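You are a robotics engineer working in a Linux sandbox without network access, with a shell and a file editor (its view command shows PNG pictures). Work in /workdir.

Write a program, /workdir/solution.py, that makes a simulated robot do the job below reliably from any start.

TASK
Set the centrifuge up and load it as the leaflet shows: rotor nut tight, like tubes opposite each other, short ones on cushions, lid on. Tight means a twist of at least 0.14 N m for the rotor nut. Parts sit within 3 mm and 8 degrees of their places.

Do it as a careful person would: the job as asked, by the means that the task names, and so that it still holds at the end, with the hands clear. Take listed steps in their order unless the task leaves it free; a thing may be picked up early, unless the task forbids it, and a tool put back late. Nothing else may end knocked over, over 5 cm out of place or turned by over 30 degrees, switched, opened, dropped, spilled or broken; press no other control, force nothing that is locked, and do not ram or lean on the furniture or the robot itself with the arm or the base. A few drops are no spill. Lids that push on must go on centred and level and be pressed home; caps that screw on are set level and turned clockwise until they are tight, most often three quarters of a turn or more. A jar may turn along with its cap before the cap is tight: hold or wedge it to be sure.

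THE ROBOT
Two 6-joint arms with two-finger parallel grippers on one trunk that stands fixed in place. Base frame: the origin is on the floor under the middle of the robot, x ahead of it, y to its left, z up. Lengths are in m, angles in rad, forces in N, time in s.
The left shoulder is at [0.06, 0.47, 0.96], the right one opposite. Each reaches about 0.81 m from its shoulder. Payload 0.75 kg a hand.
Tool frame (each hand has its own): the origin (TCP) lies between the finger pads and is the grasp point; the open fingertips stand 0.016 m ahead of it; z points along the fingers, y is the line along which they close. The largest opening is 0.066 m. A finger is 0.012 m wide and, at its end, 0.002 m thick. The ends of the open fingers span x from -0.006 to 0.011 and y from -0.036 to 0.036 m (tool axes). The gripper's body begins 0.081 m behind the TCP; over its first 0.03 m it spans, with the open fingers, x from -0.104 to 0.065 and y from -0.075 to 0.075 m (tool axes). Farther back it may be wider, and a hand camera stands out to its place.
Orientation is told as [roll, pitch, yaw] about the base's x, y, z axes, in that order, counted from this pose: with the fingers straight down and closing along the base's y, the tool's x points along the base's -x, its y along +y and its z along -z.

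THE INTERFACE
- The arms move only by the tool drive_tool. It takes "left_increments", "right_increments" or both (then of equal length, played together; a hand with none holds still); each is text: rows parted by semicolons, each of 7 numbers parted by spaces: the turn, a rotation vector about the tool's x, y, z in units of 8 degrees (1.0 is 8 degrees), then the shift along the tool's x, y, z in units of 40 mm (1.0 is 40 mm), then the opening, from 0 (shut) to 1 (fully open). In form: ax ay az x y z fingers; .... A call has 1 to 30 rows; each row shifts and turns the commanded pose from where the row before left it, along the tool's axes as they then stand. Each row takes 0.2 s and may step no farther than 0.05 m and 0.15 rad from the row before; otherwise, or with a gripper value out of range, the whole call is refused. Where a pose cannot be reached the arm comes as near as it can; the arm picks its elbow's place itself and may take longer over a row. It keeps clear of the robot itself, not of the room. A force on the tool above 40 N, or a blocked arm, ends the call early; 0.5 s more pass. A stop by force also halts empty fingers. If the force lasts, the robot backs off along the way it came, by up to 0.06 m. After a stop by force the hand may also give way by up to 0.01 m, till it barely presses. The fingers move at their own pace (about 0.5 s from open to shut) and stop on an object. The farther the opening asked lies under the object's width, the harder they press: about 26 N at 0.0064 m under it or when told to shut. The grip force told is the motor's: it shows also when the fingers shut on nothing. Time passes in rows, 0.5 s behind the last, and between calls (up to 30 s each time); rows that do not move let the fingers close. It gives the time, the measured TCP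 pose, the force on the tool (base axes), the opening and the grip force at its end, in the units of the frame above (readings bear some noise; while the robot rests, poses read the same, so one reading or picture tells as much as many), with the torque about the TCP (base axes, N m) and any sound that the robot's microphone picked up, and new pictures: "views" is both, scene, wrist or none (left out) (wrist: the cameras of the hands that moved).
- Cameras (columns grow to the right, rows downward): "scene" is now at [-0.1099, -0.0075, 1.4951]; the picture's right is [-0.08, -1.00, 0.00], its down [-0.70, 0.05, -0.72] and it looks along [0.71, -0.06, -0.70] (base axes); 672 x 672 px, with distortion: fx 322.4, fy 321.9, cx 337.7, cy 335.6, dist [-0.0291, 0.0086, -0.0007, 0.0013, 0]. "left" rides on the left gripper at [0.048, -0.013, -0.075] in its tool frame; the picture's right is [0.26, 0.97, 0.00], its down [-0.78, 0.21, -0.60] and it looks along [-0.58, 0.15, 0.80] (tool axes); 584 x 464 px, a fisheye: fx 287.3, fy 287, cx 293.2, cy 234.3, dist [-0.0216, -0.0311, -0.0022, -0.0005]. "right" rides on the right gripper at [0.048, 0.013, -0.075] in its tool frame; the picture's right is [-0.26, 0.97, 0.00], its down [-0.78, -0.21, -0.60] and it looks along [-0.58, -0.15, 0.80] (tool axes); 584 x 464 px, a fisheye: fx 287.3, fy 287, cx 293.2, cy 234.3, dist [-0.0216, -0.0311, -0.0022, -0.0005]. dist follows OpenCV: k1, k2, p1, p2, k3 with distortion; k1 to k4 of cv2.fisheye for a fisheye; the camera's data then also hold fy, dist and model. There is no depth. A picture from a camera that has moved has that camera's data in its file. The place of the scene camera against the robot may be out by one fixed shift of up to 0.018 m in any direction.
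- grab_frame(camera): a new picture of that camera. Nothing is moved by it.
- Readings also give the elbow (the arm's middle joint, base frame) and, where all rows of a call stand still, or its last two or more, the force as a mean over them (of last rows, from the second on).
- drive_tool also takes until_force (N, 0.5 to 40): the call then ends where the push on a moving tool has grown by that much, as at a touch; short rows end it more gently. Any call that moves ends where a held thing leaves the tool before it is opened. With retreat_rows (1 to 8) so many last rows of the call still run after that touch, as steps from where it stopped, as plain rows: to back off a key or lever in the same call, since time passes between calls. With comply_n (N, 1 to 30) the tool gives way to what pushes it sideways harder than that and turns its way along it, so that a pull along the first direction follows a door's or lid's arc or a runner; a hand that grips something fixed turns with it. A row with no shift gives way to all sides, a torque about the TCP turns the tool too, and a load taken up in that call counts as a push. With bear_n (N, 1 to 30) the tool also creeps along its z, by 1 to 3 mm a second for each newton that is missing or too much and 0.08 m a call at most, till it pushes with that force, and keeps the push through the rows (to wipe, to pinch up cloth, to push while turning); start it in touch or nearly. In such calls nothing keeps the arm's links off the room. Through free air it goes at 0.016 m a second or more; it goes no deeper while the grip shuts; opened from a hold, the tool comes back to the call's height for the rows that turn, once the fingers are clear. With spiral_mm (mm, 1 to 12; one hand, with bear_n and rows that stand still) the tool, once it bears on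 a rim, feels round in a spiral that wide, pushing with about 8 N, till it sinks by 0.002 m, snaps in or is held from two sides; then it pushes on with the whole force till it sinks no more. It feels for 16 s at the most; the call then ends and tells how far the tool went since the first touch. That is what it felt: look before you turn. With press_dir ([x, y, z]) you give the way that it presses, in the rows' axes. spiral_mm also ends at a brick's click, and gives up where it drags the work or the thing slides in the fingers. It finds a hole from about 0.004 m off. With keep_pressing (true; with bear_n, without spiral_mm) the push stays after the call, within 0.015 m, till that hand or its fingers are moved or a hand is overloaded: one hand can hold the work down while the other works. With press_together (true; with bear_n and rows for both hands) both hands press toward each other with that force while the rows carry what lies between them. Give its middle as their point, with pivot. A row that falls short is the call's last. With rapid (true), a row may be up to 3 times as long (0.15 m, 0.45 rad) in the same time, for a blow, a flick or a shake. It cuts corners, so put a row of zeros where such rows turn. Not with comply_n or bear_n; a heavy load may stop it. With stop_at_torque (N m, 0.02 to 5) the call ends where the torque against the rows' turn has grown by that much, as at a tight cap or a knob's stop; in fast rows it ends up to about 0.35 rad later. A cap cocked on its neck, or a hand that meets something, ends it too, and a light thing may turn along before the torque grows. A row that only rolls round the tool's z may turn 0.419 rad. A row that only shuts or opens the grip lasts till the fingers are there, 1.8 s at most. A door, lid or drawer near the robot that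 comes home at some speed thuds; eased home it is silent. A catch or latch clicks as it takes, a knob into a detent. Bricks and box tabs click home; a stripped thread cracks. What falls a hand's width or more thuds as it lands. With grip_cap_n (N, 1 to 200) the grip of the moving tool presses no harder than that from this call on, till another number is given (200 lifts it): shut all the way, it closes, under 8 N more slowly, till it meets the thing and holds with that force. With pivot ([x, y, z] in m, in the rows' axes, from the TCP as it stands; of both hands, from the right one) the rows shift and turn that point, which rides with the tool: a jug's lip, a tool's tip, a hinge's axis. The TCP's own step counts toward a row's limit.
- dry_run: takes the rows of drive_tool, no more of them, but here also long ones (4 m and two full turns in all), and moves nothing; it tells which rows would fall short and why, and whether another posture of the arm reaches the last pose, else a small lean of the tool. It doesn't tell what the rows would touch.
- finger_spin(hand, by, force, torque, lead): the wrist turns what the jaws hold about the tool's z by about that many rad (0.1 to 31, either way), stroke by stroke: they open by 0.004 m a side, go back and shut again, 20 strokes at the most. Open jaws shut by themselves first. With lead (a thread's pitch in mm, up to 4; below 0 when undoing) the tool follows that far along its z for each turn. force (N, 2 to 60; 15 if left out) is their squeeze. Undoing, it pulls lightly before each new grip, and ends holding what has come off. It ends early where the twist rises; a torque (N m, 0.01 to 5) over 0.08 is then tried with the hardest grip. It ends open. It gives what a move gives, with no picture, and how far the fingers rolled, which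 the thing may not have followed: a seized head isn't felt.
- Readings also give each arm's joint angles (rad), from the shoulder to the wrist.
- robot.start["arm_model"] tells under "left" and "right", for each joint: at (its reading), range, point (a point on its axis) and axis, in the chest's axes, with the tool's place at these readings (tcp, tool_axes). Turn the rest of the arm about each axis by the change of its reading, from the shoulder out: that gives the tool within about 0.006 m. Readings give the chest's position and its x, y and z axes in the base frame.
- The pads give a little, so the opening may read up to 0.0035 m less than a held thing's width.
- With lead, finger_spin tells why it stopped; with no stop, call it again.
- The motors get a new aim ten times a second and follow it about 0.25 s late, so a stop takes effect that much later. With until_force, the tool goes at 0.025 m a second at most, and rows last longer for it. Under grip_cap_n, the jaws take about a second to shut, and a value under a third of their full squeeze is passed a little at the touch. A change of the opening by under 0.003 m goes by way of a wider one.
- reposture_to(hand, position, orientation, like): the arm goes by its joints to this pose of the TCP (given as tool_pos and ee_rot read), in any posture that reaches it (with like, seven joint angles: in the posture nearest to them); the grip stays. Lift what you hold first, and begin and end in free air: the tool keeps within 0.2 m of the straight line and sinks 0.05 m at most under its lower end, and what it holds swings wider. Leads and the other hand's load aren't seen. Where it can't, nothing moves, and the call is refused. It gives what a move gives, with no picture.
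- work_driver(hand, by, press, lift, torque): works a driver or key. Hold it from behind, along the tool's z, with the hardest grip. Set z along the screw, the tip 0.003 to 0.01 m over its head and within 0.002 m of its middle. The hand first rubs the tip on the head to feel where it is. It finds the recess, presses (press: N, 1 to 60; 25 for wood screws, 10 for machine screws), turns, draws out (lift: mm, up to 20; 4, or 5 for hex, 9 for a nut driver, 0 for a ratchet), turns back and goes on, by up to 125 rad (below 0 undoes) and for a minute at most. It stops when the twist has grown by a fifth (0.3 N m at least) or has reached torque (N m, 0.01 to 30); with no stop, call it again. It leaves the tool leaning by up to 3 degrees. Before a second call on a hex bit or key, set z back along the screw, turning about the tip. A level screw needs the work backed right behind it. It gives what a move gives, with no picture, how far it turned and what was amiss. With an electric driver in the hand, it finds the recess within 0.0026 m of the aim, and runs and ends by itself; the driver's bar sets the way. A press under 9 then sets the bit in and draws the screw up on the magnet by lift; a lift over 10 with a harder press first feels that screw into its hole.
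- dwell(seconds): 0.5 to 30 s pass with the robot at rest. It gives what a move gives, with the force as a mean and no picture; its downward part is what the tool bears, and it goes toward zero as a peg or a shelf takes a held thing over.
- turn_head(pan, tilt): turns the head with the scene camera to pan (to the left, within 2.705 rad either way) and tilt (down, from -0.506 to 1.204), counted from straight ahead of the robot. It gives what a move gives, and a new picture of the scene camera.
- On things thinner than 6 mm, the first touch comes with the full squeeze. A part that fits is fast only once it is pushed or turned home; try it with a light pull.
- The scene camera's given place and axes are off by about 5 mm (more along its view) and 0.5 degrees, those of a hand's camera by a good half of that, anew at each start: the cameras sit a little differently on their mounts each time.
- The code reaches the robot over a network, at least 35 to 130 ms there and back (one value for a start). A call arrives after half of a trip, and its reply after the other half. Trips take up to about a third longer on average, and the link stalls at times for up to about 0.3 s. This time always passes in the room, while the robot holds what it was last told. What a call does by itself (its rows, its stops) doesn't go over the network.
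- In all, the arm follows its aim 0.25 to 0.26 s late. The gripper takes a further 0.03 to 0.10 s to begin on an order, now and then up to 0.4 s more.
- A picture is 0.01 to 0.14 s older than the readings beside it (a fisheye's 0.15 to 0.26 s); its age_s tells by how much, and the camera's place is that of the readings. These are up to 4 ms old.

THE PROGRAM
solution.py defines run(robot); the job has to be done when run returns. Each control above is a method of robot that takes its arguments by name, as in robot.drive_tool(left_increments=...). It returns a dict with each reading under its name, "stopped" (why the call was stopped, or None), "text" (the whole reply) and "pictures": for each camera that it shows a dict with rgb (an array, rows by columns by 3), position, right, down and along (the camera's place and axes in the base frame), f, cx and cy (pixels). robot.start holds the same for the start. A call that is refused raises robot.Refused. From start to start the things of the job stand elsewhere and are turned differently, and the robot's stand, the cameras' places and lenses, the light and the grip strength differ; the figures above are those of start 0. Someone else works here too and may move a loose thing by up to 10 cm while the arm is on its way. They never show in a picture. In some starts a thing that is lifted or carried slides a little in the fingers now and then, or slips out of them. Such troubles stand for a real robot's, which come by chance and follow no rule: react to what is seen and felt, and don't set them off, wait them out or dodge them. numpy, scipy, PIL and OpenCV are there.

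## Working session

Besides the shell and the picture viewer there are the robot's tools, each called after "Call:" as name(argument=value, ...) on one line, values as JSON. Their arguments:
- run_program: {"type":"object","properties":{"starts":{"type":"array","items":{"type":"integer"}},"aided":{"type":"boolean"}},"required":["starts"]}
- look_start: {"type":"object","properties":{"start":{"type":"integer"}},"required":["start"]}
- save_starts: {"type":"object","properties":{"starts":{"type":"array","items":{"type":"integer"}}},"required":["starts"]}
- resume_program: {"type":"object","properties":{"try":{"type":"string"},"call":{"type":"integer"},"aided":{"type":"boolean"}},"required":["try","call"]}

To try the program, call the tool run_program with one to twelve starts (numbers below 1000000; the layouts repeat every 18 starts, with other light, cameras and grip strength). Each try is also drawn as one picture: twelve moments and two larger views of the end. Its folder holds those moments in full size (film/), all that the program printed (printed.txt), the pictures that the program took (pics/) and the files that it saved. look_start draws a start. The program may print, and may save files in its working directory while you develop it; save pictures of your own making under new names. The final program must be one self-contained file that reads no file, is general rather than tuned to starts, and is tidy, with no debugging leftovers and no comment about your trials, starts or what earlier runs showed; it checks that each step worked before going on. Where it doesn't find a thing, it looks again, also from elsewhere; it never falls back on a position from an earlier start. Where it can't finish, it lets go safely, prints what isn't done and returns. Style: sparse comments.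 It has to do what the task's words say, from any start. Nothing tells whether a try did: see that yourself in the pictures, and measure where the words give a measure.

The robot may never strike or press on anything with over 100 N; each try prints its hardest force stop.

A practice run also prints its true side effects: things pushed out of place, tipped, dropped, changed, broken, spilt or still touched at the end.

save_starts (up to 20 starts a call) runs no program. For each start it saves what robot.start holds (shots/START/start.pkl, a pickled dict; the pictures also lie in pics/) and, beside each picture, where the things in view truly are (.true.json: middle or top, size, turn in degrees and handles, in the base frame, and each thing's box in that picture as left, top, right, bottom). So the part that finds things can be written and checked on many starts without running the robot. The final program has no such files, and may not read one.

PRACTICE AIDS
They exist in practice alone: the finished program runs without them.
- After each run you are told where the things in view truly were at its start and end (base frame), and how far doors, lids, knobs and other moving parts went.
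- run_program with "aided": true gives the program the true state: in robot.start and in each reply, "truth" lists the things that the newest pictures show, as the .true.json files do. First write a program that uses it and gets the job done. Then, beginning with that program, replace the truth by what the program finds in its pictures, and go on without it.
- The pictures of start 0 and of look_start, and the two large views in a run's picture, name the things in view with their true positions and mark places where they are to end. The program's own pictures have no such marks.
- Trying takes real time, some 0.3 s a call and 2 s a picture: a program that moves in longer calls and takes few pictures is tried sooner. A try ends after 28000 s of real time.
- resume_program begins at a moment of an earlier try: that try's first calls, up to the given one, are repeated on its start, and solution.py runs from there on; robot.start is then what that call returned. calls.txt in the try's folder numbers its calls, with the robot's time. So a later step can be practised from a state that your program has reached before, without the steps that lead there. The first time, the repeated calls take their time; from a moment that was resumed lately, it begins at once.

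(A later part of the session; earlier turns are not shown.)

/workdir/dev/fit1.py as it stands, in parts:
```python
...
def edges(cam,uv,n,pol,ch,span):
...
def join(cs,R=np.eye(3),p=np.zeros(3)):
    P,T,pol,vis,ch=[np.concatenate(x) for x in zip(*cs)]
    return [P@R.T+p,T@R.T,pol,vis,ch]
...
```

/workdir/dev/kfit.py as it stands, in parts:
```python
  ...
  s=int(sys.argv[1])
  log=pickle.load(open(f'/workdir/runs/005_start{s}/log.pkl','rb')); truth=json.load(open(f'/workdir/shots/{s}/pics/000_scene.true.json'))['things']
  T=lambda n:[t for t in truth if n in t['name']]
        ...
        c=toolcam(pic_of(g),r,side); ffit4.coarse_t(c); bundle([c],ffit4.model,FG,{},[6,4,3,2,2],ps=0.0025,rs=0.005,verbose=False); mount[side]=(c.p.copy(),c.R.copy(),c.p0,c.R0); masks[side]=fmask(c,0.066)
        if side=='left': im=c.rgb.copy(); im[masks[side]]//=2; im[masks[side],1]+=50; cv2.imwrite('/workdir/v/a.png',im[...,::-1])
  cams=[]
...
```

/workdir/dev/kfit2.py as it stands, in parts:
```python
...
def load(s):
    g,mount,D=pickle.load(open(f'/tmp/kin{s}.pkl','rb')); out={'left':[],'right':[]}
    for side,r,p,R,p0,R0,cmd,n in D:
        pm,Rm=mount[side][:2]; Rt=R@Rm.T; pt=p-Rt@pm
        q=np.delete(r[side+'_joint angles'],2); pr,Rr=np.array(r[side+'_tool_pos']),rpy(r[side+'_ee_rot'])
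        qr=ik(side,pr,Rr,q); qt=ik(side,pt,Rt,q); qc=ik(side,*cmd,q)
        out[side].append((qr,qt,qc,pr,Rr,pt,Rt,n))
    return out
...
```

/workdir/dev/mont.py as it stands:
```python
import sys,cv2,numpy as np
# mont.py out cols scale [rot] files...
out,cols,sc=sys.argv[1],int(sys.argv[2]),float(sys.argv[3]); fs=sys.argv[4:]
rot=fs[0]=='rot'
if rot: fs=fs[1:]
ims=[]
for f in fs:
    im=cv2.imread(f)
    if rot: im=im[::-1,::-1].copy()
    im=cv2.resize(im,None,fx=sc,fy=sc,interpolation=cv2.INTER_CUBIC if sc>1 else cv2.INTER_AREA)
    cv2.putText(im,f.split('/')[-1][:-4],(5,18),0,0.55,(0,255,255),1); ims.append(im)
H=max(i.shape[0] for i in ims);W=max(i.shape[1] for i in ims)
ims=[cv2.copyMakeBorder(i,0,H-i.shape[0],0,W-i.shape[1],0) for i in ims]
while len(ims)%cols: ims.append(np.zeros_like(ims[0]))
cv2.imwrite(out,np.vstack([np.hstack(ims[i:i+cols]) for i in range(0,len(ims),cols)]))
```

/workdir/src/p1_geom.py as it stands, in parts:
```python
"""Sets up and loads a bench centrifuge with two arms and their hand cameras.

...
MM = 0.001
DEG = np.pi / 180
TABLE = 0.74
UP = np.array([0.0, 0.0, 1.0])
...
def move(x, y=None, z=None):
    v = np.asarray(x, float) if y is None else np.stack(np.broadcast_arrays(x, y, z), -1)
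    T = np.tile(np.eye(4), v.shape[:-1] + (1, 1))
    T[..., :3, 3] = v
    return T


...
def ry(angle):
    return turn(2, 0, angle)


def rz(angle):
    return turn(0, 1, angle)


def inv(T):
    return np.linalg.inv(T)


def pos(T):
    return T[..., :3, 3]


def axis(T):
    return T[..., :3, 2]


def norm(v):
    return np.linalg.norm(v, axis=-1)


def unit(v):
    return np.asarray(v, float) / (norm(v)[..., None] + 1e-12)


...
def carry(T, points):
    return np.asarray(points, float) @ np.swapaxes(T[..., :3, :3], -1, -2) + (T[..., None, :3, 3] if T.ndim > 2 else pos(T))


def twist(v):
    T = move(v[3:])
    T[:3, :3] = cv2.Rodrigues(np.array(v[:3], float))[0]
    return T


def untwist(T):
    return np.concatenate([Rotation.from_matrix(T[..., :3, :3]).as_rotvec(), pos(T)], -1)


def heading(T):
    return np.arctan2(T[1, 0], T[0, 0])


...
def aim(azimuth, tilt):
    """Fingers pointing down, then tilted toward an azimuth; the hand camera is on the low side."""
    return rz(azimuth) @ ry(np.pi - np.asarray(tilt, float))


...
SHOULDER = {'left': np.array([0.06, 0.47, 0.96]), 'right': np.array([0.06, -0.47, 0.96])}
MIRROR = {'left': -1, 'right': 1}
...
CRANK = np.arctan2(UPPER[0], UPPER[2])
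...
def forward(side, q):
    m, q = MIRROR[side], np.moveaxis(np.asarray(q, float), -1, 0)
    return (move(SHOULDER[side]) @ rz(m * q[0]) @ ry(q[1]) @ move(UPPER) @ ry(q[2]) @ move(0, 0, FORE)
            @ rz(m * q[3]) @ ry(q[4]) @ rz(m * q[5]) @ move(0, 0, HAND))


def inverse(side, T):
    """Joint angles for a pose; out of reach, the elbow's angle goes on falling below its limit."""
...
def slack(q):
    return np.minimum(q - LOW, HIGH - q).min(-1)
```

```bash
cd /workdir/src && cat > p2_vision.py <<'E'


# ---------------------------------------------------------------- outlines
# An outline has a row for each point: place, direction of travel, and the mix of log colours that is higher on its left.

ANY, DARK = np.zeros(3), np.full(3, -1 / 3)
RED, BLUE, ORANGE = np.array([1, -1, 0]), np.array([-0.5, -0.5, 1]), np.array([1, 0, -1])
YELLOW, PURPLE, GREEN = np.array([0.5, 0.5, -1]), np.array([0.5, -1, 0.5]), np.array([-0.5, 1, -0.5])


def hoop(radius, z, count, colour):
    a = np.arange(count) * 2 * np.pi / count
    c, s, o = np.cos(a), np.sin(a), np.zeros(count)
    return np.column_stack([radius * c, radius * s, o + z, -s, c, o, np.tile(colour, (count, 1))])


def line(a, b, count, colour):
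    a, b, t = np.array(a, float), np.array(b, float), (np.arange(count)[:, None] + 0.5) / count
    return np.column_stack([a + t * (b - a), np.tile([*unit(b - a), *colour], (count, 1))])


def placed(T, outline):
    return np.column_stack([carry(T, outline[:, :3]), outline[:, 3:6] @ T[:3, :3].T, outline[:, 6:]])


def behind(points, eye, radius, z0, z1):
    """Which points an upright cylinder at the origin hides from the eye."""
    P = points[:, :3]
    d = eye - P
    t = (np.array([[z0], [z1]]) - P[:, 2]) / np.where(abs(d[:, 2]) < 1e-9, 1e-9, d[:, 2])
    first, last = np.clip(t.min(0), 0, 1), np.clip(t.max(0), 0, 1)
    nearest = np.clip(-(P[:, :2] * d[:, :2]).sum(1) / ((d[:, :2] ** 2).sum(1) + 1e-12), first, last)
    return (last > first) & (norm(P[:, :2] + nearest[:, None] * d[:, :2]) < radius)


def seen_through(points, eye, radius, z):
    P = points[:, :3]
    crossing = P + ((z - P[:, 2]) / (eye[2] - P[:, 2]))[:, None] * (eye - P)
    return norm(crossing[:, :2]) < radius


def cylinder(eye, radius, z0, z1, colour):
    count = int(np.clip(radius / 0.0004, 20, 60))
    top, foot = hoop(radius, z1, count, colour), hoop(radius, z0, count, colour)
    foot[:, 3:6] *= -1
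    rims = []
    for rim, faces_eye in ((top, eye[2] > z1), (foot, eye[2] < z0)):
        rim[:, 3:6] *= 1 if faces_eye else -1
        rims.append(rim[(rim[:, :2] @ eye[:2] < radius ** 2) == faces_eye])
    away = norm(eye[:2])
    if away > 1.3 * radius:
        for sign, za, zb in ((1, z0, z1), (-1, z1, z0)):
            a = np.arctan2(eye[1], eye[0]) + sign * np.arccos(radius / away)
            x, y = radius * np.cos(a), radius * np.sin(a)
            rims.append(line([x, y, za], [x, y, zb], int((z1 - z0) / 0.003) + 2, colour))
    return np.vstack(rims)


def stack(cylinders, marks=()):
    """The outline of cylinders on one axis, with rings marked on their top faces."""
    def outline(eye):
        found = []
        for i, piece in enumerate(cylinders):
            E = cylinder(eye, *piece)
            for radius, z0, z1, _ in cylinders[:i] + cylinders[i + 1:]:
                E = E[~behind(E, eye, radius + 0.3 * MM, z0 - 0.3 * MM, z1 + 0.3 * MM)]
            found.append(E)
        found += [hoop(radius, z, 20, colour) for radius, z, colour in marks if eye[2] - z > 0.35 * norm(eye)]
        return np.vstack(found)
    return outline


# ---------------------------------------------------------------- pictures

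class View:
    def __init__(self, picture):
        self.rgb = cv2.GaussianBlur(picture['rgb'].astype(np.float32), (0, 0), 0.7)
        self.size = np.array(self.rgb.shape[1::-1])
        self.fisheye, self.k = picture['model'] == 'fisheye', np.array(picture['dist'], float)
        self.f, self.c = np.array([picture['f'], picture['fy']]), np.array([picture['cx'], picture['cy']])
        u, _, vt = np.linalg.svd(np.column_stack([picture['right'], picture['down'], picture['along']]))
        self.T = move(picture['position'])
        self.T[:3, :3] = u @ vt
        self.blind = np.ones(self.rgb.shape[:2], np.uint8)
        self.blind[3:-3, 3:-3] = 0
        if self.fisheye:
            rows, columns = np.indices(self.blind.shape)
            self.blind[np.hypot(columns - self.c[0], rows - self.c[1]) > 280] = 1
        self.slopes = None

    def lens(self, X):
        k = self.k
        if self.fisheye:
            r = np.hypot(X[..., 0], X[..., 1]) + 1e-12
            t = np.minimum(np.arctan2(r, X[..., 2]), 1.3)
            return X[..., :2] * (t * np.polyval([*k[::-1], 1], t * t) / r)[..., None] * self.f + self.c
        x, y = np.moveaxis(np.clip(X[..., :2] / np.maximum(X[..., 2:], 1e-3), -2, 2), -1, 0)
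        r2 = x * x + y * y
        d = np.polyval([k[4], k[1], k[0], 1], r2)
        return np.stack([x * d + 2 * k[2] * x * y + k[3] * (r2 + 2 * x * x),
                         y * d + 2 * k[3] * x * y + k[2] * (r2 + 2 * y * y)], -1) * self.f + self.c

    def project(self, points):
        return self.lens((points - pos(self.T)) @ self.T[:3, :3])

    def ray(self, uv):
        m = (np.asarray(uv, float) - self.c) / self.f
        guess = m.copy()
        for _ in range(10):
            r = norm(guess)[..., None] + 1e-12
            X = np.concatenate([guess * np.sin(r) / r, np.cos(r)] if self.fisheye else [guess, r * 0 + 1], -1)
            guess = guess + m - (self.lens(X) - self.c) / self.f
        return unit(X) @ self.T[:3, :3].T

    def on_level(self, uv, z):
        d = self.ray(uv)
        return pos(self.T) + d * ((z - self.T[2, 3]) / np.minimum(d[..., 2:], -1e-3))

    def at(self, image, uv):
        i = np.clip(np.rint(uv).astype(int), 0, self.size - 1)
        return image[i[..., 1], i[..., 0]]

    def paint(self, image, hulls, grow=0):
        for points in hulls:
            hull = cv2.convexHull(np.rint(self.project(points) * 8).astype(np.int32))
            cv2.fillConvexPoly(image, hull, 1, shift=3)
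            if grow:
                cv2.polylines(image, [hull], True, 1, 2 * grow + 1, shift=3)
        return image

    def normals(self, E):
        uv = self.project(E[:, :3])
        t = unit(self.project(E[:, :3] + 1e-4 * E[:, 3:6]) - uv)
        return uv, np.column_stack([-t[:, 1], t[:, 0]])

    def outline(self, shape, T):
        return placed(T, shape(carry(inv(T), pos(self.T))))

    def snap(self, uv, normal, colour, span):
        """The offset along each normal to the nearest strong edge of the right kind, and whether there is one."""
        s = np.arange(-span - 2.5, span + 2.51, 0.5)
        where = (uv[:, None] + s[:, None] * normal[:, None]).astype(np.float32)
        rgb = cv2.remap(self.rgb, where, None, cv2.INTER_CUBIC, borderMode=cv2.BORDER_REPLICATE)
        log = np.log(np.maximum(rgb, 0) + 14)
        fall, s, i = log[:, :-2] - log[:, 2:], s[1:-1], np.arange(len(uv))
        fall = np.where(colour.any(1)[:, None], (fall * colour[:, None]).sum(2), abs(fall).mean(2))
        peak, inner = np.zeros_like(fall), fall[:, 3:-3]
        peak[:, 3:-3] = inner * ((inner >= fall[:, 4:-2]) & (inner >= fall[:, 2:-4]))
        j = np.clip((np.minimum(peak, 0.2) * np.exp(-0.75 * (s / span) ** 2)).argmax(1), 3, len(s) - 4)
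        strong, steep = peak[i, j] > 0.03, norm(rgb[:, 2:] - rgb[:, :-2])
        j += np.stack([steep[i, j + k] for k in range(-2, 3)]).argmax(0) - 2
        a, b, c = steep[i, j - 1], steep[i, j], steep[i, j + 1]
        offset = s[j] + 0.5 * np.clip(0.5 * (a - c) / np.minimum(a - 2 * b + c, -1e-6), -1, 1)
        return offset, strong & (self.at(self.blind, uv + offset[:, None] * normal) == 0)

    def agreement(self, E, motions):
        """How well an outline lies on blurred edges of the picture after each of many rigid motions."""
        if self.slopes is None:
            log = cv2.GaussianBlur(np.log(self.rgb + 14), (0, 0), 2.0 if self.fisheye else 1.2)
            self.slopes = np.stack(np.gradient(log, axis=(1, 0)), 2) * (self.blind == 0)[..., None, None]
        points = carry(motions, E[:, :3])
        uv = self.project(points)
        t = unit(self.project(points + 1e-4 * (carry(motions, E[:, 3:6]) - pos(motions)[:, None])) - uv)
        slope = self.at(self.slopes, uv)
        fall = slope[..., 0, :] * t[..., 1:] - slope[..., 1, :] * t[..., :1]
        fall = np.where(E[:, 6:].any(1), (fall * E[:, 6:]).sum(-1), abs(fall).mean(-1) * 0.6)
        return np.clip(fall, -0.04, 0.06).sum(1)


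def grid(*ranges):
    """All twists made of the given values for the three turns and three shifts."""
    v = np.array(list(itertools.product(*map(np.atleast_1d, ranges))), float)
    T = move(v[:, 3:])
    T[:, :3, :3] = Rotation.from_rotvec(v[:, :3]).as_matrix()
    return T


def steps(reach, step):
    return np.arange(-round(reach / step), round(reach / step) + 1) * step


def search(views, shape, T, twists, about=None):
    about = T if about is None else about
    motions = about @ twists @ inv(about)
    outlines = [view.outline(shape, T) for view in views]
    score = np.concatenate([sum(view.agreement(E, motions[i:i + 1000]) for view, E in zip(views, outlines))
                            for i in range(0, len(motions), 1000)])
    return motions[score.argmax()] @ T


def fit(views, shape, T, sigma, about=None, spans=(6, 4, 3, 2, 2), prior=None):
    """Moves a shape onto the edges in the pictures. Returns its pose and the share of its outline that was matched."""
    prior = T if prior is None else prior
    about = prior if about is None else about
    sigma, rest = np.maximum(sigma, 1e-6), inv(about) @ prior
    x, matched = untwist(inv(about) @ T @ inv(rest)), 0.0
    for span in spans:
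        T = about @ twist(x) @ rest
        nudges = np.array([about @ twist(x + d) @ rest @ inv(T) for d in 1e-5 * np.eye(6)])
        J, r, visible = [np.zeros((0, 6))], [np.zeros(0)], 0
        for view in views:
            E = view.outline(shape, T)
            E = E[view.at(view.blind, view.project(E[:, :3])) == 0]
            if len(E):
                uv, normal = view.normals(E)
                offset, found = view.snap(uv, normal, E[:, 6:], span)
                J.append(((view.project(carry(nudges, E[:, :3])) - uv) * normal).sum(2).T[found] / 1e-5)
                r.append(offset[found])
                visible += len(E)
        J, r, d = np.vstack(J), np.concatenate(r), np.zeros(6)
        for k in range(6):
            w = 4 / (1 + ((J @ d - r) / max(0.7, span / (1 + k / 2))) ** 2) ** 2
            d = np.linalg.solve(J.T @ (J * w[:, None]) + np.diag(sigma ** -2), J.T @ (w * r) - x / sigma ** 2)
        x = x + d
        matched = (abs(J @ d - r) < 1).sum() / max(visible, 15)
    return about @ twist(x) @ rest, matched


def spread(turns, shifts):
    return np.concatenate([np.broadcast_to(turns, 3) * DEG, np.broadcast_to(shifts, 3) * MM])
E
cat > p3_things.py <<'E'


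# ---------------------------------------------------------------- the hand

STROKE = 0.066
# Sections of a finger, in mm: z, the span of x, and the span of y counted outward from half the opening.
FINGER = np.array([[16.5, -1, 8.5, -0.6, 1.5], [0, -7, 12, 1, 8.6], [-18, -13.5, 15.5, 2.8, 16.3], [-36, -20, 19, 4.5, 24],
                   [-48, -24.5, 28, 5, 28], [-57, -27, 27, 6, 28], [-81, -22, 22, 6, 28]]) * MM
FINGER_EDGES = np.array([[[-2.2, -0.25, 12.0], [-24.9, 6.0, -50.8]], [[3.05, -0.63, 15.34], [0.09, -0.61, 15.48]],
                         [[15.5, 17.0, -19.4], [8.57, 2.24, 15.2]], [[0.51, 1.87, -7.15], [-14.0, 5.8, -47.5]],
                         [[6.53, 3.76, -23.7], [3.19, 1.79, -5.76]]]) * MM


def finger_outline(eye):
    found = []
    for sign in (1, -1):
        for (a, b), count in zip((FINGER_EDGES + [0, STROKE / 2, 0]) * [1, sign, 1], (20, 5, 16, 14, 10)):
            found.append(line(a, b, count, sign * DARK))
    return np.vstack(found)


def finger_hulls(opening):
    corners = np.array([[[x, y + opening / 2, z] for x in (x0, x1) for y in (y0, y1)] for z, x0, x1, y0, y1 in FINGER])
    return [corners[i:i + 2].reshape(-1, 3) * [1, sign, 1] for i in range(len(FINGER) - 1) for sign in (1, -1)]


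def body_boxes(side):
    y = 14.5 * MIRROR[side]
    return np.array([[[-24, -75, -111], [24, 75, -81]], [[24, y - 12, -98], [67, y + 12, -71]],
                     [[-104, -32, -145], [-50, 32, -103]], [[-50, -24, -145], [34, 24, -111]],
                     [[-36, -36, -235], [36, 36, -145]]]) * MM


# ---------------------------------------------------------------- the centrifuge, from its spindle's axis at the table

DECK, LEDGE, BOWL_FLOOR, BASE_TOP, STUD_TOP = 0.108, 0.1015, 0.0395, 0.050, 0.115
RECESS, BOWL, BASE = 0.1015, 0.094, 0.023
BODY_MIDDLE, BODY_HALF = np.array([-0.022, 0]), np.array([0.145, 0.12])


def rim_outline(eye):
    recess, ledge = hoop(RECESS, DECK, 90, DARK), hoop(BOWL, LEDGE, 90, DARK)
    return np.vstack([recess[recess[:, :2] @ eye[:2] < 0.9 * RECESS ** 2],
                      ledge[(ledge[:, :2] @ eye[:2] < 0.9 * BOWL ** 2) & seen_through(ledge, eye, RECESS - 2 * MM, DECK)]])


def label_outline(eye):
    corners = [[x, y, 0.1075] for x, y in ((-0.153, -0.102), (-0.115, -0.102), (-0.115, 0.102), (-0.153, 0.102))]
    return np.vstack([line(corners[i], corners[(i + 1) % 4], (8, 30)[i % 2], DARK) for i in range(4)])


def machine_outline(eye):
    inside = np.vstack([hoop(BOWL, BOWL_FLOOR, 90, -DARK), cylinder(eye, BASE, BOWL_FLOOR, BASE_TOP, DARK)])
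    inside = inside[seen_through(inside, eye, RECESS - 2 * MM, DECK) & seen_through(inside, eye, BOWL - 2 * MM, LEDGE)]
    return np.vstack([rim_outline(eye), label_outline(eye), inside])


# ---------------------------------------------------------------- the rotor, with a hole on its x axis

HUB, HUB_TOP, LEAN = 0.0185, 0.040, 30 * DEG
MOUTH = move(0.0517, 0, 0.0363) @ ry(-LEAN)


def rotor_outline(eye):
    def side(point):
        return point * [1, 0, 1] - [0, point[0] * np.tan(30 * DEG), 0], point + [0, point[0] * np.tan(30 * DEG), 0]

    crest, skirt = carry(MOUTH, [[0.0196, 0, 0], [0.0196, 0, -0.014]])
    found = [hoop(HUB, HUB_TOP, 36, ANY)]
    for k in range(6):
        facet = rz(k * 60 * DEG)
        local = carry(inv(facet), eye)
        x, _, z = carry(inv(MOUTH), local)
        pieces = [line(*side(np.array([0.0059, 0, HUB_TOP])), 3, ANY)]
        if x > 0.0196:
            pieces.append(line(*side(skirt), 14, BLUE))
        elif z > 0.01:
            pieces.append(line(*side(crest), 14, BLUE))
        if z > 0.35 * norm(local - pos(MOUTH)):
            hole = placed(MOUTH, hoop(0.0102, 0, 24, ANY))
            pieces.append(hole[~behind(hole, local, HUB + MM, 0.02, HUB_TOP)])
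        found.append(placed(facet, np.vstack(pieces)))
    return np.vstack(found)
E
cat > /workdir/dev/dbg.py <<'E'
import pickle, json, glob, os, sys, time
np.set_printoptions(linewidth=200, suppress=True, precision=2)
def draw(view, Es=(), c=None, h=None, sc=2, gain=1.0, blind=False, text='', flip=True):
    im=np.clip(255*(view.rgb[...,::-1]/255.)**(1/gain),0,255).astype(np.uint8)
    if blind: im[view.blind>0]=im[view.blind>0]//2+np.array([0,40,0],np.uint8)
    if c is None: x0=y0=0; W,H=view.size
    else: x0,y0,W,H=c[0]-h,c[1]-h,2*h,2*h
    M=np.array([[sc,0,-x0*sc+(sc-1)/2],[0,sc,-y0*sc+(sc-1)/2]],float)
    im=cv2.warpAffine(im,M,(int(W*sc),int(H*sc)),flags=cv2.INTER_CUBIC)
    for i,E in enumerate(Es):
        for q in view.project(np.atleast_2d(E)[:,:3]):
            if np.all(abs(q)<3000): cv2.circle(im,tuple((M@[q[0],q[1],1]*16).astype(int)),14,[(0,255,0),(0,255,255),(255,255,0),(255,0,255)][i%4],-1,cv2.LINE_AA,4)
    if flip and view.fisheye: im=im[::-1,::-1].copy()
    if text: cv2.putText(im,text,(4,16),0,0.5,(0,255,255),1)
    return im
def tile(ims,cols,out='/workdir/v/a.png'):
    ims=list(ims); H=max(i.shape[0] for i in ims); W=max(i.shape[1] for i in ims)
    ims=[cv2.copyMakeBorder(i,0,H-i.shape[0],0,W-i.shape[1],0) for i in ims]
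    while len(ims)%cols: ims.append(np.zeros_like(ims[0]))
    cv2.imwrite(out,np.vstack([np.hstack(ims[i:i+cols]) for i in range(0,len(ims),cols)]))
def six(T): v=untwist(T); return np.r_[v[:3]/DEG,v[3:]/MM].round(1)
def truth(s): return json.load(open(f'/workdir/shots/{s}/pics/000_scene.true.json'))['things']
def true_machine(s):
    c=[t for t in truth(s) if t['name']=='centrifuge'][0]
    return move(*c['centre'][:2],TABLE)@rz(np.radians(c['yaw']+90))@move(0.022,0,0)
E
cat > /workdir/dev/ld.py <<'E'
import glob
for f in sorted(glob.glob('/workdir/src/p*.py'))+['/workdir/dev/dbg.py']: exec(compile(open(f).read(),f,'exec'))
E
cd /workdir/dev; cat > a3.py <<'E'
exec(open('/workdir/dev/ld.py').read())
ims=[]
for s in range(18):
    st=pickle.load(open(f'/workdir/shots/{s}/start.pkl','rb')); t=time.time()
    v=View(st['pictures']['scene'])
    T=move(0.45,0,TABLE)
    def bowl(eye): return np.vstack([hoop(RECESS,DECK,60,DARK)])
    T=search([v],bowl,T,grid(0,0,0,steps(0.2,0.005),steps(0.4,0.005),0))
    T=search([v],label_outline,T,grid(0,0,steps(np.pi,0.03),0,0,0))
    T,m=fit([v],machine_outline,T,spread([0.5,0.5,5],[20,20,5]),spans=(4,3,2,2))
    out=[]
    for side in SHOULDER:
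        w=View(st['pictures'][side]); R=move(st[side+'_tool_pos']); R[:3,:3]=Rotation.from_euler('xyz',st[side+'_ee_rot']).as_matrix(); R=R@ry(np.pi)
        w.T=inv(R)@w.T; a=steps(0.007,0.001)
        F=search([w],finger_outline,np.eye(4),grid(0,0,0,a,a,a))
        F,m2=fit([w],finger_outline,F,spread(0.3,2.5),about=w.T,prior=np.eye(4)); out+=[six(inv(w.T)@F@w.T),round(m2,2)]
        if s<2:
            w.T=inv(F)@w.T; w.paint(w.blind,finger_hulls(0.066),2); ims.append(draw(w,[w.outline(finger_outline,np.eye(4))],sc=1.2,gain=2,blind=True))
    print(s,six(inv(true_machine(s))@T),round(m,2),*out,round(time.time()-t,1))
tile(ims,2)
E
python3 a3.py
```

```text
0 [ 0.1 -0.3  0.2 32.8  3.  23.5] 0.99 [ 0.  -0.2 -0.2  0.6 -1.1 -4.4] 0.97 [-0.2 -0.   0.2  0.7  0.3 -1.5] 0.89 1.8
1 [-0.3 -0.3  0.5 -6.4 -3.9 15.3] 0.99 [ 0.  -0.4 -0.2 -1.  -0.6  1.2] 0.98 [ 0.1 -0.   0.1 -0.3  0.7 -3.5] 0.96 1.6
2 [ -0.1   0.   -0.  -12.9   3.8  17.2] 0.99 [-0.2  0.  -0.  -2.1 -2.1  4.9] 0.97 [ 0.2 -0.2 -0.4 -1.4 -1.7  2.1] 0.96 1.6
3 [-0.1 -0.5 -0.7  3.7 -2.2 15.9] 0.99 [-0.2 -0.1  0.2  1.2  3.   2.1] 0.98 [-0.1  0.1  0.2  3.7 -0.8  3.1] 0.98 1.7
4 [ 0.  -0.2  0.8  3.5 -0.1 13.9] 0.99 [-0.1 -0.2 -0.2 -1.1 -1.8  5.7] 0.96 [ 0.  -0.1  0.4  1.6  0.5 -0. ] 0.98 1.6
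5 [ 0.2 -0.1 -0.4  0.9  1.  12.9] 0.99 [ 0.1 -0.1 -0.2 -2.3  1.5 -0.9] 0.97 [-0.3 -0.1 -0.3  2.9 -2.4 -1.2] 0.98 1.6
6 [-0.1  0.  -0.6 -7.  -3.9 20.3] 0.99 [ 0.  -0.5 -0.1  3.6 -1.1 -2.7] 0.94 [ 0.1 -0.3 -0.2 -1.  -3.7 -0.9] 0.96 1.7
7 [  0.1  -0.1  -0.2 -19.7   4.9  16. ] 0.95 [ 0.1  0.1 -0.   4.1 -1.2 -1.9] 0.95 [ 0.2  0.2 -0.2  0.9  0.6 -4.5] 0.96 1.6
8 [ -0.1  -0.3  -0.3  -1.8 -13.4  13.7] 0.99 [-0.1 -0.2  0.1  1.7 -3.1  2.5] 0.9 [-0.   0.  -0.2  1.  -0.  -2.4] 0.95 2.0
9 [ -0.1  -0.3  -0.5 -11.5   3.3  18.6] 0.99 [-0.2 -0.3 -0.2 -0.6 -0.2  0.3] 0.94 [-0.  -0.2  0.   1.5  1.2 -1.9] 0.98 1.7
10 [  0.2   0.    0.7 -20.1  14.8  15. ] 0.95 [-0.  -0.5 -0.1 -2.6  1.2 -1.5] 0.94 [-0.  -0.1  0.4 -0.5  1.2 -3.5] 0.95 1.6
11 [  0.1  -0.3  -0.8 -13.8 -10.2  24.7] 0.99 [ 0.3 -0.3 -0.3  0.6  3.1  0.5] 0.98 [ 0.2  0.1 -0.1  3.7  0.5 -2.5] 0.98 1.6
12 [-0.  -0.3 -0.3 -8.2  0.6 18.6] 0.99 [-0.1 -0.3 -0.2 -2.2 -0.5 -4. ] 0.98 [-0.1 -0.  -0.2 -1.9  1.6 -1.6] 0.96 1.7
13 [  0.1   0.   -0.2 -15.6  -5.   11.8] 0.99 [ 0.2  0.1  0.   3.6 -0.6 -3.7] 0.95 [ 0.2 -0.1 -0.2 -1.5 -2.1 -0.4] 0.96 1.5
14 [ 0.2 -0.  -0.  -4.7 -2.3 16.8] 0.99 [ 0.   0.1  0.2 -1.2 -1.5  1. ] 0.95 [-0.2  0.  -0.   2.1  2.3  1.5] 0.98 1.6
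15 [ -0.1  -0.4   0.5 -17.8   6.6  24.5] 0.99 [ 0.2 -0.1 -0.1  0.1  0.5  2.3] 0.98 [ 0.1 -0.   0.2 -0.7  2.7  6.1] 0.98 1.5
16 [ -0.    0.1  -0.1 -24.   -8.2  22.7] 0.97 [-0.1 -0.1 -0.1 -0.3 -0.2  1.4] 0.98 [-0.1 -0.1 -0.1 -0.  -0.   6.7] 0.95 1.7
17 [  0.   -0.    0.5 -11.   13.5  12.5] 0.99 [-0.2 -0.1 -0.2  0.9  2.4  0.5] 0.93 [ 0.1 -0.  -0.2 -1.2 -1.8 -7.2] 0.96 1.6
```

```bash
cd /workdir/src && cat > p4_arm.py <<'E'


# ---------------------------------------------------------------- an arm

# What the readings miss: joint offsets, the joints' give under gravity, the fingers' place on the wrist, the shoulder's.
ERROR_SPREAD = np.concatenate([[0.04] * 6, [0.03] * 6, spread(1.0, 4), [1.5 * MM] * 3])


def gravity(side, q):
    m = MIRROR[side]
    upper, fore = np.sin(q[..., 1] + CRANK), np.sin(q[..., 1] + q[..., 2])
    elbow = rz(m * q[..., 0]) @ ry(q[..., 1] + q[..., 2])
    moment = np.cross(axis(forward(side, q)), -UP)
    pitch, roll, bend = ((moment * a).sum(-1) for a in (elbow[..., :3, 1], m * axis(elbow), (elbow @ rz(m * q[..., 3]))[..., :3, 1]))
    return np.stack([0 * fore, 0.55 * upper + 0.35 * fore + 0.1 * pitch, 0.75 * fore + 0.25 * pitch, roll, bend, 0 * fore], -1)


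def true_pose(side, q, errors):
    return move(errors[18:]) @ forward(side, q + errors[:6] + errors[6:12] * gravity(side, q)) @ twist(errors[12:18])


class Arm:
    def __init__(self, robot, side):
        self.robot, self.side = robot, side
        self.errors, self.fix, self.sightings = np.zeros(21), np.eye(4), []
        self.lag = np.array([[-0.15, -1.9, -0.25, -0.25, -0.3, -0.2], [0.15, 0.5, 0.35, 0.25, 0.2, 0.2]]) * DEG
        self.grip, self.held, self.hold = 1.0, None, None
        self.read(robot.start)
        self.order = self.q.copy()
        view = View(robot.start['pictures'][side])
        self.told_mount = self.mount = inv(forward(side, self.q)) @ view.T

    def read(self, reply):
        side, T = self.side, move(reply[self.side + '_tool_pos'])
        T[:3, :3] = Rotation.from_euler('xyz', reply[side + '_ee_rot']).as_matrix()
        self.q = inverse(side, T @ ry(np.pi))
        self.opening, self.force = reply[side + '_opening'], np.array(reply[side + '_ft_force'])
        self.reply = reply

    def pose(self, q=None):
        return self.fix @ true_pose(self.side, self.q if q is None else q, self.errors)

    def joints(self, T):
        e = self.errors
        q = ideal = inverse(self.side, move(-e[18:]) @ inv(self.fix) @ T @ inv(twist(e[12:18])))
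        for _ in range(2):
            q = ideal - e[:6] - e[6:12] * gravity(self.side, q)
        q[..., 2] = np.where(ideal[..., 2] < CRANK + 0.05, np.minimum(q[..., 2], ideal[..., 2]), q[..., 2])
        return q

    def look(self):
        view = View(self.robot.grab_frame(camera=self.side)['pictures'][self.side])
        self.q = inverse(self.side, view.T @ inv(self.told_mount))
        view.T = self.mount
        view.paint(view.blind, finger_hulls(self.opening), 2)
        view.arm, view.q, view.T = self, self.q, self.pose() @ self.mount
        return view

    def find_mount(self):
        """Finds the camera's place on the hand from the open fingers' edges."""
        view = View(self.robot.grab_frame(camera=self.side)['pictures'][self.side])
        view.T, shifts = self.told_mount, steps(9 * MM, MM)
        T = search([view], finger_outline, np.eye(4), grid(0, 0, 0, shifts, shifts, shifts))
        T, matched = fit([view], finger_outline, T, spread(0.25, 3), about=view.T, prior=np.eye(4))
        self.mount = inv(T) @ self.told_mount
        return matched

    def send(self, orders, **options):
        """Plays commanded joint angles, one to a row. Returns why the arm stopped early, or None."""
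        for first in range(0, len(orders), 30):
            chunk = np.array(orders[first:first + 30])
            T = forward(self.side, np.vstack([self.order, chunk]))
            rows = untwist(inv(T[:-1]) @ T[1:]) / np.repeat([8 * DEG, 0.04], 3)
            text = '; '.join(' '.join('%.6f' % v for v in (*row, self.grip)) for row in rows)
            self.read(self.robot.drive_tool(**{self.side + '_increments': text}, **options))
            self.order = chunk[-1]
            if self.reply['stopped']:
                self.order = self.q.copy()
                return self.reply['stopped']
        return None

    def follow(self, path, speed=1.0, rest=1, **options):
        """Goes through joint angles, easing in and out, and leads each joint by its friction."""
        path = np.vstack([self.q, path])
        start, rows = self.q, []
        ways = np.sign(np.diff(path, axis=0)) * (abs(np.diff(path, axis=0)) > 0.05 * DEG)
        orders = np.vstack([self.order, path[1:] + self.lag.mean(0) + ways * np.diff(self.lag, axis=0) / 2])
        fine = np.vstack([orders[0]] + [np.linspace(a, b, 9)[1:] for a, b in zip(orders, orders[1:])])
        T = forward(self.side, fine)
        d = untwist(inv(T[:-1]) @ T[1:])
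        effort = np.max([norm(d[:, :3]) / 0.125, norm(d[:, 3:]) / 0.04, abs(np.diff(fine, axis=0)).max(1) / 0.14], 0)
        effort = np.concatenate([[0], np.cumsum(effort / speed + 1e-9)])
        count = int(np.ceil(effort[-1]))
        pace = np.ones(count) if count < 4 else np.concatenate([[0.4, 0.8], np.ones(count - 2), [0.65, 0.3]])
        marks = np.cumsum(pace) / pace.sum() * effort[-1]
        rows = list(np.column_stack([np.interp(marks, effort, column) for column in fine.T]))
        stopped = self.send(rows + rows[-1:] * rest, **options)
        if not stopped and not options:
            self.learn(ways[-1] * (abs(self.q - start) > 0.3 * DEG))
        return stopped

    def learn(self, ways):
        lag = self.order - self.q
        for j, way in enumerate(ways):
            if way:
                self.lag[int(way > 0), j] += (0.6 if j == 1 else 0.3) * (lag[j] - self.lag[int(way > 0), j])
        self.lag[1] = np.maximum(self.lag[1], self.lag[0] + 0.2 * DEG)

    def jaws(self, opening, **options):
        self.grip = float(np.clip(opening / STROKE, 0, 1))
        return self.send([self.order] * 2, **options)
E
cd /workdir && cat > dev/x2.py <<'E'

def calibrate(arms, machine):
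    def residuals(x):
        M = move(x[0], x[1], TABLE) @ rz(x[2]); out=[]
        for arm, e in zip(arms, x[3:].reshape(-1, 21)):
            out.append(e / ERROR_SPREAD)
            if arm.sightings:
                q, C = (np.array(v) for v in zip(*arm.sightings))
                out.append((untwist(inv(M @ C) @ true_pose(arm.side, q, e) @ arm.mount) / spread(0.25, 1.0)).ravel())
        return np.concatenate(out + [(x[:2] - pos(machine)[:2]) / 0.02])
    x = np.concatenate([pos(machine)[:2], [heading(machine)]] + [arm.errors for arm in arms])
    r = least_squares(residuals, x, loss='soft_l1', f_scale=2, x_scale=0.01); x=r.x
    for arm, e in zip(arms, x[3:].reshape(-1, 21)): arm.errors = e
    return move(x[0], x[1], TABLE) @ rz(x[2])
def camera_at(arm, target, distance, R):
    C = R @ arm.mount
    return move(np.array(target) - pos(C) - distance * axis(C)) @ R
def run(robot):
    log=[]; t0=time.time()
    arms=[Arm(robot,s) for s in SHOULDER]
    v=View(robot.start['pictures']['scene'])
    T=search([v],lambda eye:hoop(RECESS,DECK,60,DARK),move(0.45,0,TABLE),grid(0,0,0,steps(0.2,0.005),steps(0.4,0.005),0))
    T=search([v],label_outline,T,grid(0,0,steps(np.pi,0.03),0,0,0))
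    M,m=fit([v],machine_outline,T,spread([0,0,5],[20,20,0]),spans=(4,3,2,2))
    home={a.side:a.joints(move(0.3,SHOULDER[a.side][1],1.05)@aim(0,0)) for a in arms}
    for a in arms: a.follow([home[a.side]]); print(a.side,a.find_mount(),six(inv(a.told_mount)@a.mount))
    def shot(a,T,tag,anchor=True):
        nonlocal M
        q=a.joints(T)
        low=min(carry(T,b)[:,2].min() for b in finger_hulls(0.066))
        if slack(q)<0: print('skip',tag); return
        a.follow([q],rest=2); v=a.look(); m=0
        if anchor:
            big=0.13 if len(a.sightings)<3 else 0.05
            S=search([v],machine_outline,M,grid(steps(big,0.012),steps(big,0.012),steps(big*0.7,0.03),0,0,0),about=v.T)
            S,m=fit([v],machine_outline,S,spread(4,20),about=v.T,spans=(12,8,6,4,3,2,2),prior=M)
            n=(v.at(v.blind,v.project(v.outline(machine_outline,S)[:,:3]))==0).sum()
            print(tag,a.side,round(m,2),n,six(inv(v.T)@S@inv(M)@v.T),(a.q-q)/DEG,round(time.time()-t0))
            if m>0.6 and n>100:
                a.sightings.append((a.q.copy(),inv(S)@v.T)); M=calibrate(arms,M)
        log.append((tag,a.side,a.q.copy(),a.opening,a.last if hasattr(a,'last') else None))
    import builtins
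    og=robot.grab_frame
    class Rob:
        Refused=robot.Refused; start=robot.start
        def drive_tool(s,**k): return robot.drive_tool(**k)
        def grab_frame(s,camera):
            r=robot.grab_frame(camera=camera)
            for a in arms:
                if a.side==camera: a.last=r
            return r
    for a in arms: a.robot=Rob()
    for a in arms:
        d=pos(M)-SHOULDER[a.side]; az=np.arctan2(d[1],d[0]); sg=MIRROR[a.side]
        for i,(daz,tilt,roll,dist) in enumerate([(0,0,0,0.28),(0,0.4,0,0.24),(0,0.6,1.2,0.25),(0.3,0.7,2.3,0.25),(0.5,0.5,0,0.22),(-0.5,0.5,0,0.22),(0,0.6,-1.2,0.25),(-0.3,0.7,-2.3,0.25)]):
            for extra in (0,0.15,0.3,0.45):
                T=camera_at(a,pos(M)+[0,0,0.09],dist,aim(az+daz,tilt+extra)@rz(roll)); T[2,3]=max(T[2,3],0.93)
                if slack(a.joints(T))>0: break
            shot(a,T,'cal%d'%i)
        a.follow([home[a.side]])
        for i,(x,y) in enumerate([(0.4,-0.3),(0.4,-0.52),(0.62,-0.5),(0.62,-0.28),(0.63,-0.12)]):
            P=np.array([x,pos(M)[1]+y*sg,TABLE]); d=P-SHOULDER[a.side]; az=np.arctan2(d[1],d[0])
            for tilt,roll in ([(-0.3,0),(0,0)] if i<2 else [(0.6,2.7),(0.75,2.7),(0.9,2.7),(1.0,2.7),(1.1,2.7)]):
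                T=camera_at(a,P,0.32,aim(az,tilt)@rz(roll*sg))
                if slack(a.joints(T))>0: break
            shot(a,T,'sur%d'%i,anchor=False)
        a.follow([home[a.side]])
        for name,P,h in CLOSE[a.side]:
            d=np.array(P)-SHOULDER[a.side]; az=np.arctan2(d[1],d[0])
            for i,(daz,tilt,dist) in enumerate([(0,0.0,0.17),(0.7,0.3,0.16),(0,0.6,0.15),(-0.7,0.3,0.16)]):
                T=camera_at(a,P,dist,aim(az+daz,tilt)); T[2,3]=max(T[2,3],h)
                if i==0: a.follow([a.joints(move(0,0,0.1)@T)]) if slack(a.joints(move(0,0,0.1)@T))>0 else None
                shot(a,T,name+str(i),anchor=False)
            a.follow([a.q-[0,0.35,0,0,0,0]])
        a.follow([home[a.side]])
    print('M',six(M),[ (a.errors[:12]/DEG).round(1) for a in arms],[six(twist(a.errors[12:18])) for a in arms],[a.errors[18:]/MM for a in arms],[a.lag/DEG for a in arms],time.time()-t0)
    pickle.dump((log,M,[(a.errors,a.mount,a.sightings) for a in arms]),open('log.pkl','wb'))
CLOSE={'left':[('ring',[0.40,0.3,0.745],0.83)],'right':[]}
E
python3 - <<'E'
import json
for s in (13,10,14):
    print(s,[(t['name'][:9],t['centre']) for t in json.load(open(f'/workdir/shots/{s}/pics/000_scene.true.json'))['things']])
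E
```

```text
13 [('centrifug', [0.44, -0.052, 0.794]), ('damper ri', [0.302, 0.23, 0.749]), ('rotor', [0.44, 0.285, 0.767]), ('tube slee', [0.658, 0.071, 0.773]), ('yellow-ca', [0.563, -0.255, 0.785]), ('tube slee', [0.488, 0.118, 0.773]), ('purple-ca', [0.563, -0.375, 0.785]), ('tube slee', [0.675, 0.257, 0.773]), ('tube cush', [0.441, 0.419, 0.75]), ('short gre', [0.632, -0.415, 0.771]), ('tube slee', [0.322, 0.365, 0.777]), ('yellow-ca', [0.563, -0.335, 0.785]), ('tube slee', [0.556, 0.442, 0.773]), ('purple-ca', [0.563, -0.295, 0.785]), ('tube slee', [0.657, -0.013, 0.773]), ('tube cush', [0.616, 0.096, 0.75])]
10 [('centrifug', [0.418, -0.049, 0.794]), ('damper ri', [0.425, 0.156, 0.749]), ('rotor', [0.44, 0.285, 0.767]), ('tube slee', [0.651, 0.319, 0.773]), ('yellow-ca', [0.563, -0.255, 0.785]), ('tube slee', [0.402, 0.428, 0.773]), ('purple-ca', [0.563, -0.375, 0.785]), ('tube slee', [0.646, 0.126, 0.773]), ('tube cush', [0.561, 0.216, 0.754]), ('short gre', [0.607, -0.4, 0.771]), ('tube slee', [0.359, 0.171, 0.777]), ('yellow-ca', [0.563, -0.335, 0.785]), ('tube slee', [0.648, 0.26, 0.773]), ('purple-ca', [0.563, -0.295, 0.785]), ('tube slee', [0.663, -0.098, 0.773]), ('tube cush', [0.613, 0.417, 0.75])]
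14 [('centrifug', [0.422, -0.034, 0.794]), ('damper ri', [0.487, 0.43, 0.745]), ('rotor', [0.425, 0.279, 0.767]), ('tube slee', [0.645, 0.221, 0.773]), ('yellow-ca', [0.563, -0.255, 0.785]), ('tube slee', [0.301, 0.253, 0.777]), ('purple-ca', [0.563, -0.375, 0.785]), ('tube slee', [0.319, 0.383, 0.773]), ('tube cush', [0.6, 0.314, 0.746]), ('short gre', [0.671, -0.165, 0.771]), ('tube slee', [0.617, 0.381, 0.773]), ('yellow-ca', [0.563, -0.335, 0.785]), ('tube slee', [0.312, 0.154, 0.777]), ('purple-ca', [0.563, -0.295, 0.785]), ('tube slee', [0.654, 0.161, 0.773]), ('tube cush', [0.274, 0.349, 0.754])]
```

```bash
cd /workdir && sed -i '$d' dev/x2.py && cat >> dev/x2.py <<'E'
CLOSE={'left':[('ring',[0.425,0.156,0.75],0.85),('nut',[0.315,0.33,0.75],0.81),('sleeve',[0.402,0.428,0.78],0.835),('hold',[0.561,0.216,0.755],0.84),('cush',[0.613,0.417,0.75],0.78)],
 'right':[('lid',[0.43,-0.315,0.78],0.85),('tube',[0.563,-0.315,0.79],0.86),('green',[0.607,-0.4,0.77],0.86)]}
E
cat src/p*.py dev/dbg.py dev/x2.py > solution.py
```

```text
(no output)
```

Call:
run_program(starts=[10], aided=true)

```text
start 10: the program ran to its end; ended at 278 s after 132 calls; force stops 0; side effects: none; picture: runs/008_start10/film.png
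truly, at the start (base frame, m): centrifuge middle [0.418, -0.049, 0.794], turned -89.0 degrees; damper ring middle [0.425, 0.156, 0.749], turned 82.0 degrees; rotor middle [0.44, 0.285, 0.767], turned -90.0 degrees; tube sleeve middle [0.651, 0.319, 0.773], turned 32.0 degrees; yellow-capped tube middle [0.563, -0.255, 0.785], turned -90.0 degrees; tube sleeve middle [0.402, 0.428, 0.773], turned -148.0 degrees; purple-capped tube middle [0.563, -0.375, 0.785], turned -90.0 degrees; tube sleeve middle [0.646, 0.126, 0.773], turned 85.0 degrees; tube cushion middle [0.561, 0.216, 0.754], turned -113.0 degrees; short green-capped tube middle [0.607, -0.4, 0.771], turned -92.0 degrees; tube sleeve middle [0.359, 0.171, 0.777], turned 83.0 degrees; yellow-capped tube middle [0.563, -0.335, 0.785], turned -90.0 degrees; tube sleeve middle [0.648, 0.26, 0.773], turned 41.0 degrees; purple-capped tube middle [0.563, -0.295, 0.785], turned -90.0 degrees; tube sleeve middle [0.663, -0.098, 0.773], turned 170.0 degrees; tube cushion middle [0.613, 0.417, 0.75], turned -153.0 degrees
truly, at the end (base frame, m): centrifuge middle [0.418, -0.049, 0.794], turned -89.0 degrees; damper ring middle [0.424, 0.158, 0.749], turned 83.0 degrees; rotor middle [0.438, 0.287, 0.767], turned -89.0 degrees; tube sleeve middle [0.651, 0.319, 0.773], turned 32.0 degrees; yellow-capped tube middle [0.563, -0.255, 0.785], turned -90.0 degrees; tube sleeve middle [0.402, 0.428, 0.773], turned -148.0 degrees; purple-capped tube middle [0.563, -0.375, 0.785], turned -90.0 degrees; tube sleeve middle [0.646, 0.126, 0.773], turned 85.0 degrees; tube cushion middle [0.559, 0.22, 0.754], turned -112.0 degrees; short green-capped tube middle [0.607, -0.4, 0.771], turned -92.0 degrees; tube sleeve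 middle [0.358, 0.172, 0.777], turned 84.0 degrees; yellow-capped tube middle [0.563, -0.335, 0.785], turned -90.0 degrees; tube sleeve middle [0.648, 0.26, 0.773], turned 41.0 degrees; purple-capped tube middle [0.563, -0.295, 0.785], turned -90.0 degrees; tube sleeve middle [0.663, -0.098, 0.773], turned 170.0 degrees; tube cushion middle [0.613, 0.417, 0.75], turned -153.0 degrees
left 0.9615384615384616 [-0.   0.4  0.1  2.8 -1.3  1.5]
right 0.9615384615384616 [-0.   0.  -0.4  0.6 -1.2  3.5]
cal0 left 0.98 240 [ 0.1  1.2 -2.9 -7.  11.   8.1] [ 0.32 -0.3   0.46 -0.47  0.01  0.3 ] 16
cal1 left 0.97 236 [ 0.3 -0.7 -0.6  1.6 -1.4  0.8] [ 0.21  0.41 -0.13 -0.32 -0.05 -0.01] 21
cal2 left 0.97 266 [-0.   0.4  0.6  1.8 -3.5 -1.3] [ 0.14 -0.07 -0.    0.2   0.25  0.39] 27
cal3 left 0.97 305 [ 0.1  0.2  0.2 -0.7  1.5  1. ] [ 0.31 -0.14  0.15 -0.02 -0.12  0.24] 32
cal4 left 0.95 269 [-0.1  0.4 -0.1 -1.9 -0.2 -0.3] [ 0.25 -0.03  0.16 -0.52  0.04  0.3 ] 38
cal5 left 0.97 232 [-0.1 -0.2 -0.1  1.1 -0.3  0.8] [ 0.08  0.23 -0.13  0.42  0.02 -0.32] 43
cal6 left 0.98 294 [ 0.1 -0.1 -0.1  2.3 -1.7 -0.4] [-0.   -0.16  0.18 -0.05 -0.13 -0.34] 49
cal7 left 0.99 342 [ 0.3  0.  -0.1  1.5  0.2  0. ] [ 0.03 -0.19  0.48  0.54 -0.   -0.47] 53
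skip ring2
skip nut2
skip sleeve2
skip cush2
cal0 right 0.98 258 [ 0.2 -4.1 -0.8 -0.9 -1.9 -0.3] [ 0.12  0.24 -0.05 -0.16 -0.05  0.29] 152
cal1 right 0.98 248 [ 0.1  0.8  0.  -1.8 -2.1 -0.2] [ 0.26 -0.31  0.22 -0.51 -0.12  0.54] 159
cal2 right 0.97 284 [ 0.2  0.4  0.6 -0.6 -2.6 -1.1] [ 0.18 -0.53  0.21 -0.19  0.28  0.17] 165
cal3 right 0.99 324 [ 0.2 -0.1 -0.2  2.7  1.6  0.5] [ 0.03 -0.41  0.64 -0.03 -0.07  0.05] 169
cal4 right 0.98 235 [ 0.   0.5 -0.2 -2.8  0.5 -0.4] [ 0.1  -0.26  0.48  0.67 -0.13 -0.17] 175
cal5 right 0.96 265 [-0.4 -0.   0.1  0.4 -1.1  0.7] [ 0.2  -0.03  0.09 -0.29  0.35  0.43] 181
cal6 right 0.98 261 [-0.1  0.  -0.2 -0.1 -1.7 -0.8] [-0.14 -0.45  0.57  1.42 -0.21 -1.16] 186
cal7 right 0.97 313 [-0.   0.  -0.1  1.2 -1.5 -0.4] [-0.05 -0.32  0.75  0.17 -0.44  0.67] 191
skip lid2
M [  0.    0.    1.6 440.7 -44.9 740. ] [array([-0. , -1.3,  1.7, -0.7,  0.3, -1.9, -0. ,  0.9, -1.1, -0.4,  0.4,  0. ]), array([-0.9, -1. ,  1.3,  3.6, -0.6, -2.8, -0. ,  0.4, -1.1, -0.4,  0.2, -0. ])] [array([-0.1, -0.2,  0.3, -2.8,  0.9,  2.8]), array([ 0.1, -0.3, -0.5, -2.6, -1.3,  3.6])] [array([-0.02, -1.18,  1.7 ]), array([0.02, 1.19, 1.77])] [array([[ 0.03, -1.16, -0.39, -1.03, -0.5 ,  0.55],
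       [ 0.79,  0.4 ,  0.41, -0.63,  0.24,  1.35]]), array([[ 0.24, -0.97, -0.51, -1.64, -0.16,  0.39],
       [ 0.44,  0.56,  0.3 , -0.76,  0.27,  1.46]])] 259.655157327652
```

```bash
cd /workdir; cat runs/008*/printed.txt | cut -c1-400
```

```text
left 0.9615384615384616 [-0.   0.4  0.1  2.8 -1.3  1.5]
right 0.9615384615384616 [-0.   0.  -0.4  0.6 -1.2  3.5]
cal0 left 0.98 240 [ 0.1  1.2 -2.9 -7.  11.   8.1] [ 0.32 -0.3   0.46 -0.47  0.01  0.3 ] 16
cal1 left 0.97 236 [ 0.3 -0.7 -0.6  1.6 -1.4  0.8] [ 0.21  0.41 -0.13 -0.32 -0.05 -0.01] 21
cal2 left 0.97 266 [-0.   0.4  0.6  1.8 -3.5 -1.3] [ 0.14 -0.07 -0.    0.2   0.25  0.39] 27
cal3 left 0.97 305 [ 0.1  0.2  0.2 -0.7  1.5  1. ] [ 0.31 -0.14  0.15 -0.02 -0.12  0.24] 32
cal4 left 0.95 269 [-0.1  0.4 -0.1 -1.9 -0.2 -0.3] [ 0.25 -0.03  0.16 -0.52  0.04  0.3 ] 38
cal5 left 0.97 232 [-0.1 -0.2 -0.1  1.1 -0.3  0.8] [ 0.08  0.23 -0.13  0.42  0.02 -0.32] 43
cal6 left 0.98 294 [ 0.1 -0.1 -0.1  2.3 -1.7 -0.4] [-0.   -0.16  0.18 -0.05 -0.13 -0.34] 49
cal7 left 0.99 342 [ 0.3  0.  -0.1  1.5  0.2  0. ] [ 0.03 -0.19  0.48  0.54 -0.   -0.47] 53
skip ring2
skip nut2
skip sleeve2
skip cush2
cal0 right 0.98 258 [ 0.2 -4.1 -0.8 -0.9 -1.9 -0.3] [ 0.12  0.24 -0.05 -0.16 -0.05  0.29] 152
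cal1 right 0.98 248 [ 0.1  0.8  0.  -1.8 -2.1 -0.2] [ 0.26 -0.31  0.22 -0.51 -0.12  0.54] 159
cal2 right 0.97 284 [ 0.2  0.4  0.6 -0.6 -2.6 -1.1] [ 0.18 -0.53  0.21 -0.19  0.28  0.17] 165
cal3 right 0.99 324 [ 0.2 -0.1 -0.2  2.7  1.6  0.5] [ 0.03 -0.41  0.64 -0.03 -0.07  0.05] 169
cal4 right 0.98 235 [ 0.   0.5 -0.2 -2.8  0.5 -0.4] [ 0.1  -0.26  0.48  0.67 -0.13 -0.17] 175
cal5 right 0.96 265 [-0.4 -0.   0.1  0.4 -1.1  0.7] [ 0.2  -0.03  0.09 -0.29  0.35  0.43] 181
cal6 right 0.98 261 [-0.1  0.  -0.2 -0.1 -1.7 -0.8] [-0.14 -0.45  0.57  1.42 -0.21 -1.16] 186
cal7 right 0.97 313 [-0.   0.  -0.1  1.2 -1.5 -0.4] [-0.05 -0.32  0.75  0.17 -0.44  0.67] 191
skip lid2
M [  0.    0.    1.6 440.7 -44.9 740. ] [array([-0. , -1.3,  1.7, -0.7,  0.3, -1.9, -0. ,  0.9, -1.1, -0.4,  0.4,  0. ]), array([-0.9, -1. ,  1.3,  3.6, -0.6, -2.8, -0. ,  0.4, -1.1, -0.4,  0.2, -0. ])] [array([-0.1, -0.2,  0.3, -2.8,  0.9,  2.8]), array([ 0.1, -0.3, -0.5, -2.6, -1.3,  3.6])] [array([-0.02, -1.18,  1.7 ]), array([0.02, 1.19, 1.77])] [array([[ 0.03, -1.16, -0.39, -1.03, -0.5 ,  0.5
       [ 0.79,  0.4 ,  0.41, -0.63,  0.24,  1.35]]), array([[ 0.24, -0.97, -0.51, -1.64, -0.16,  0.39],
       [ 0.44,  0.56,  0.3 , -0.76,  0.27,  1.46]])] 259.655157327652
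```

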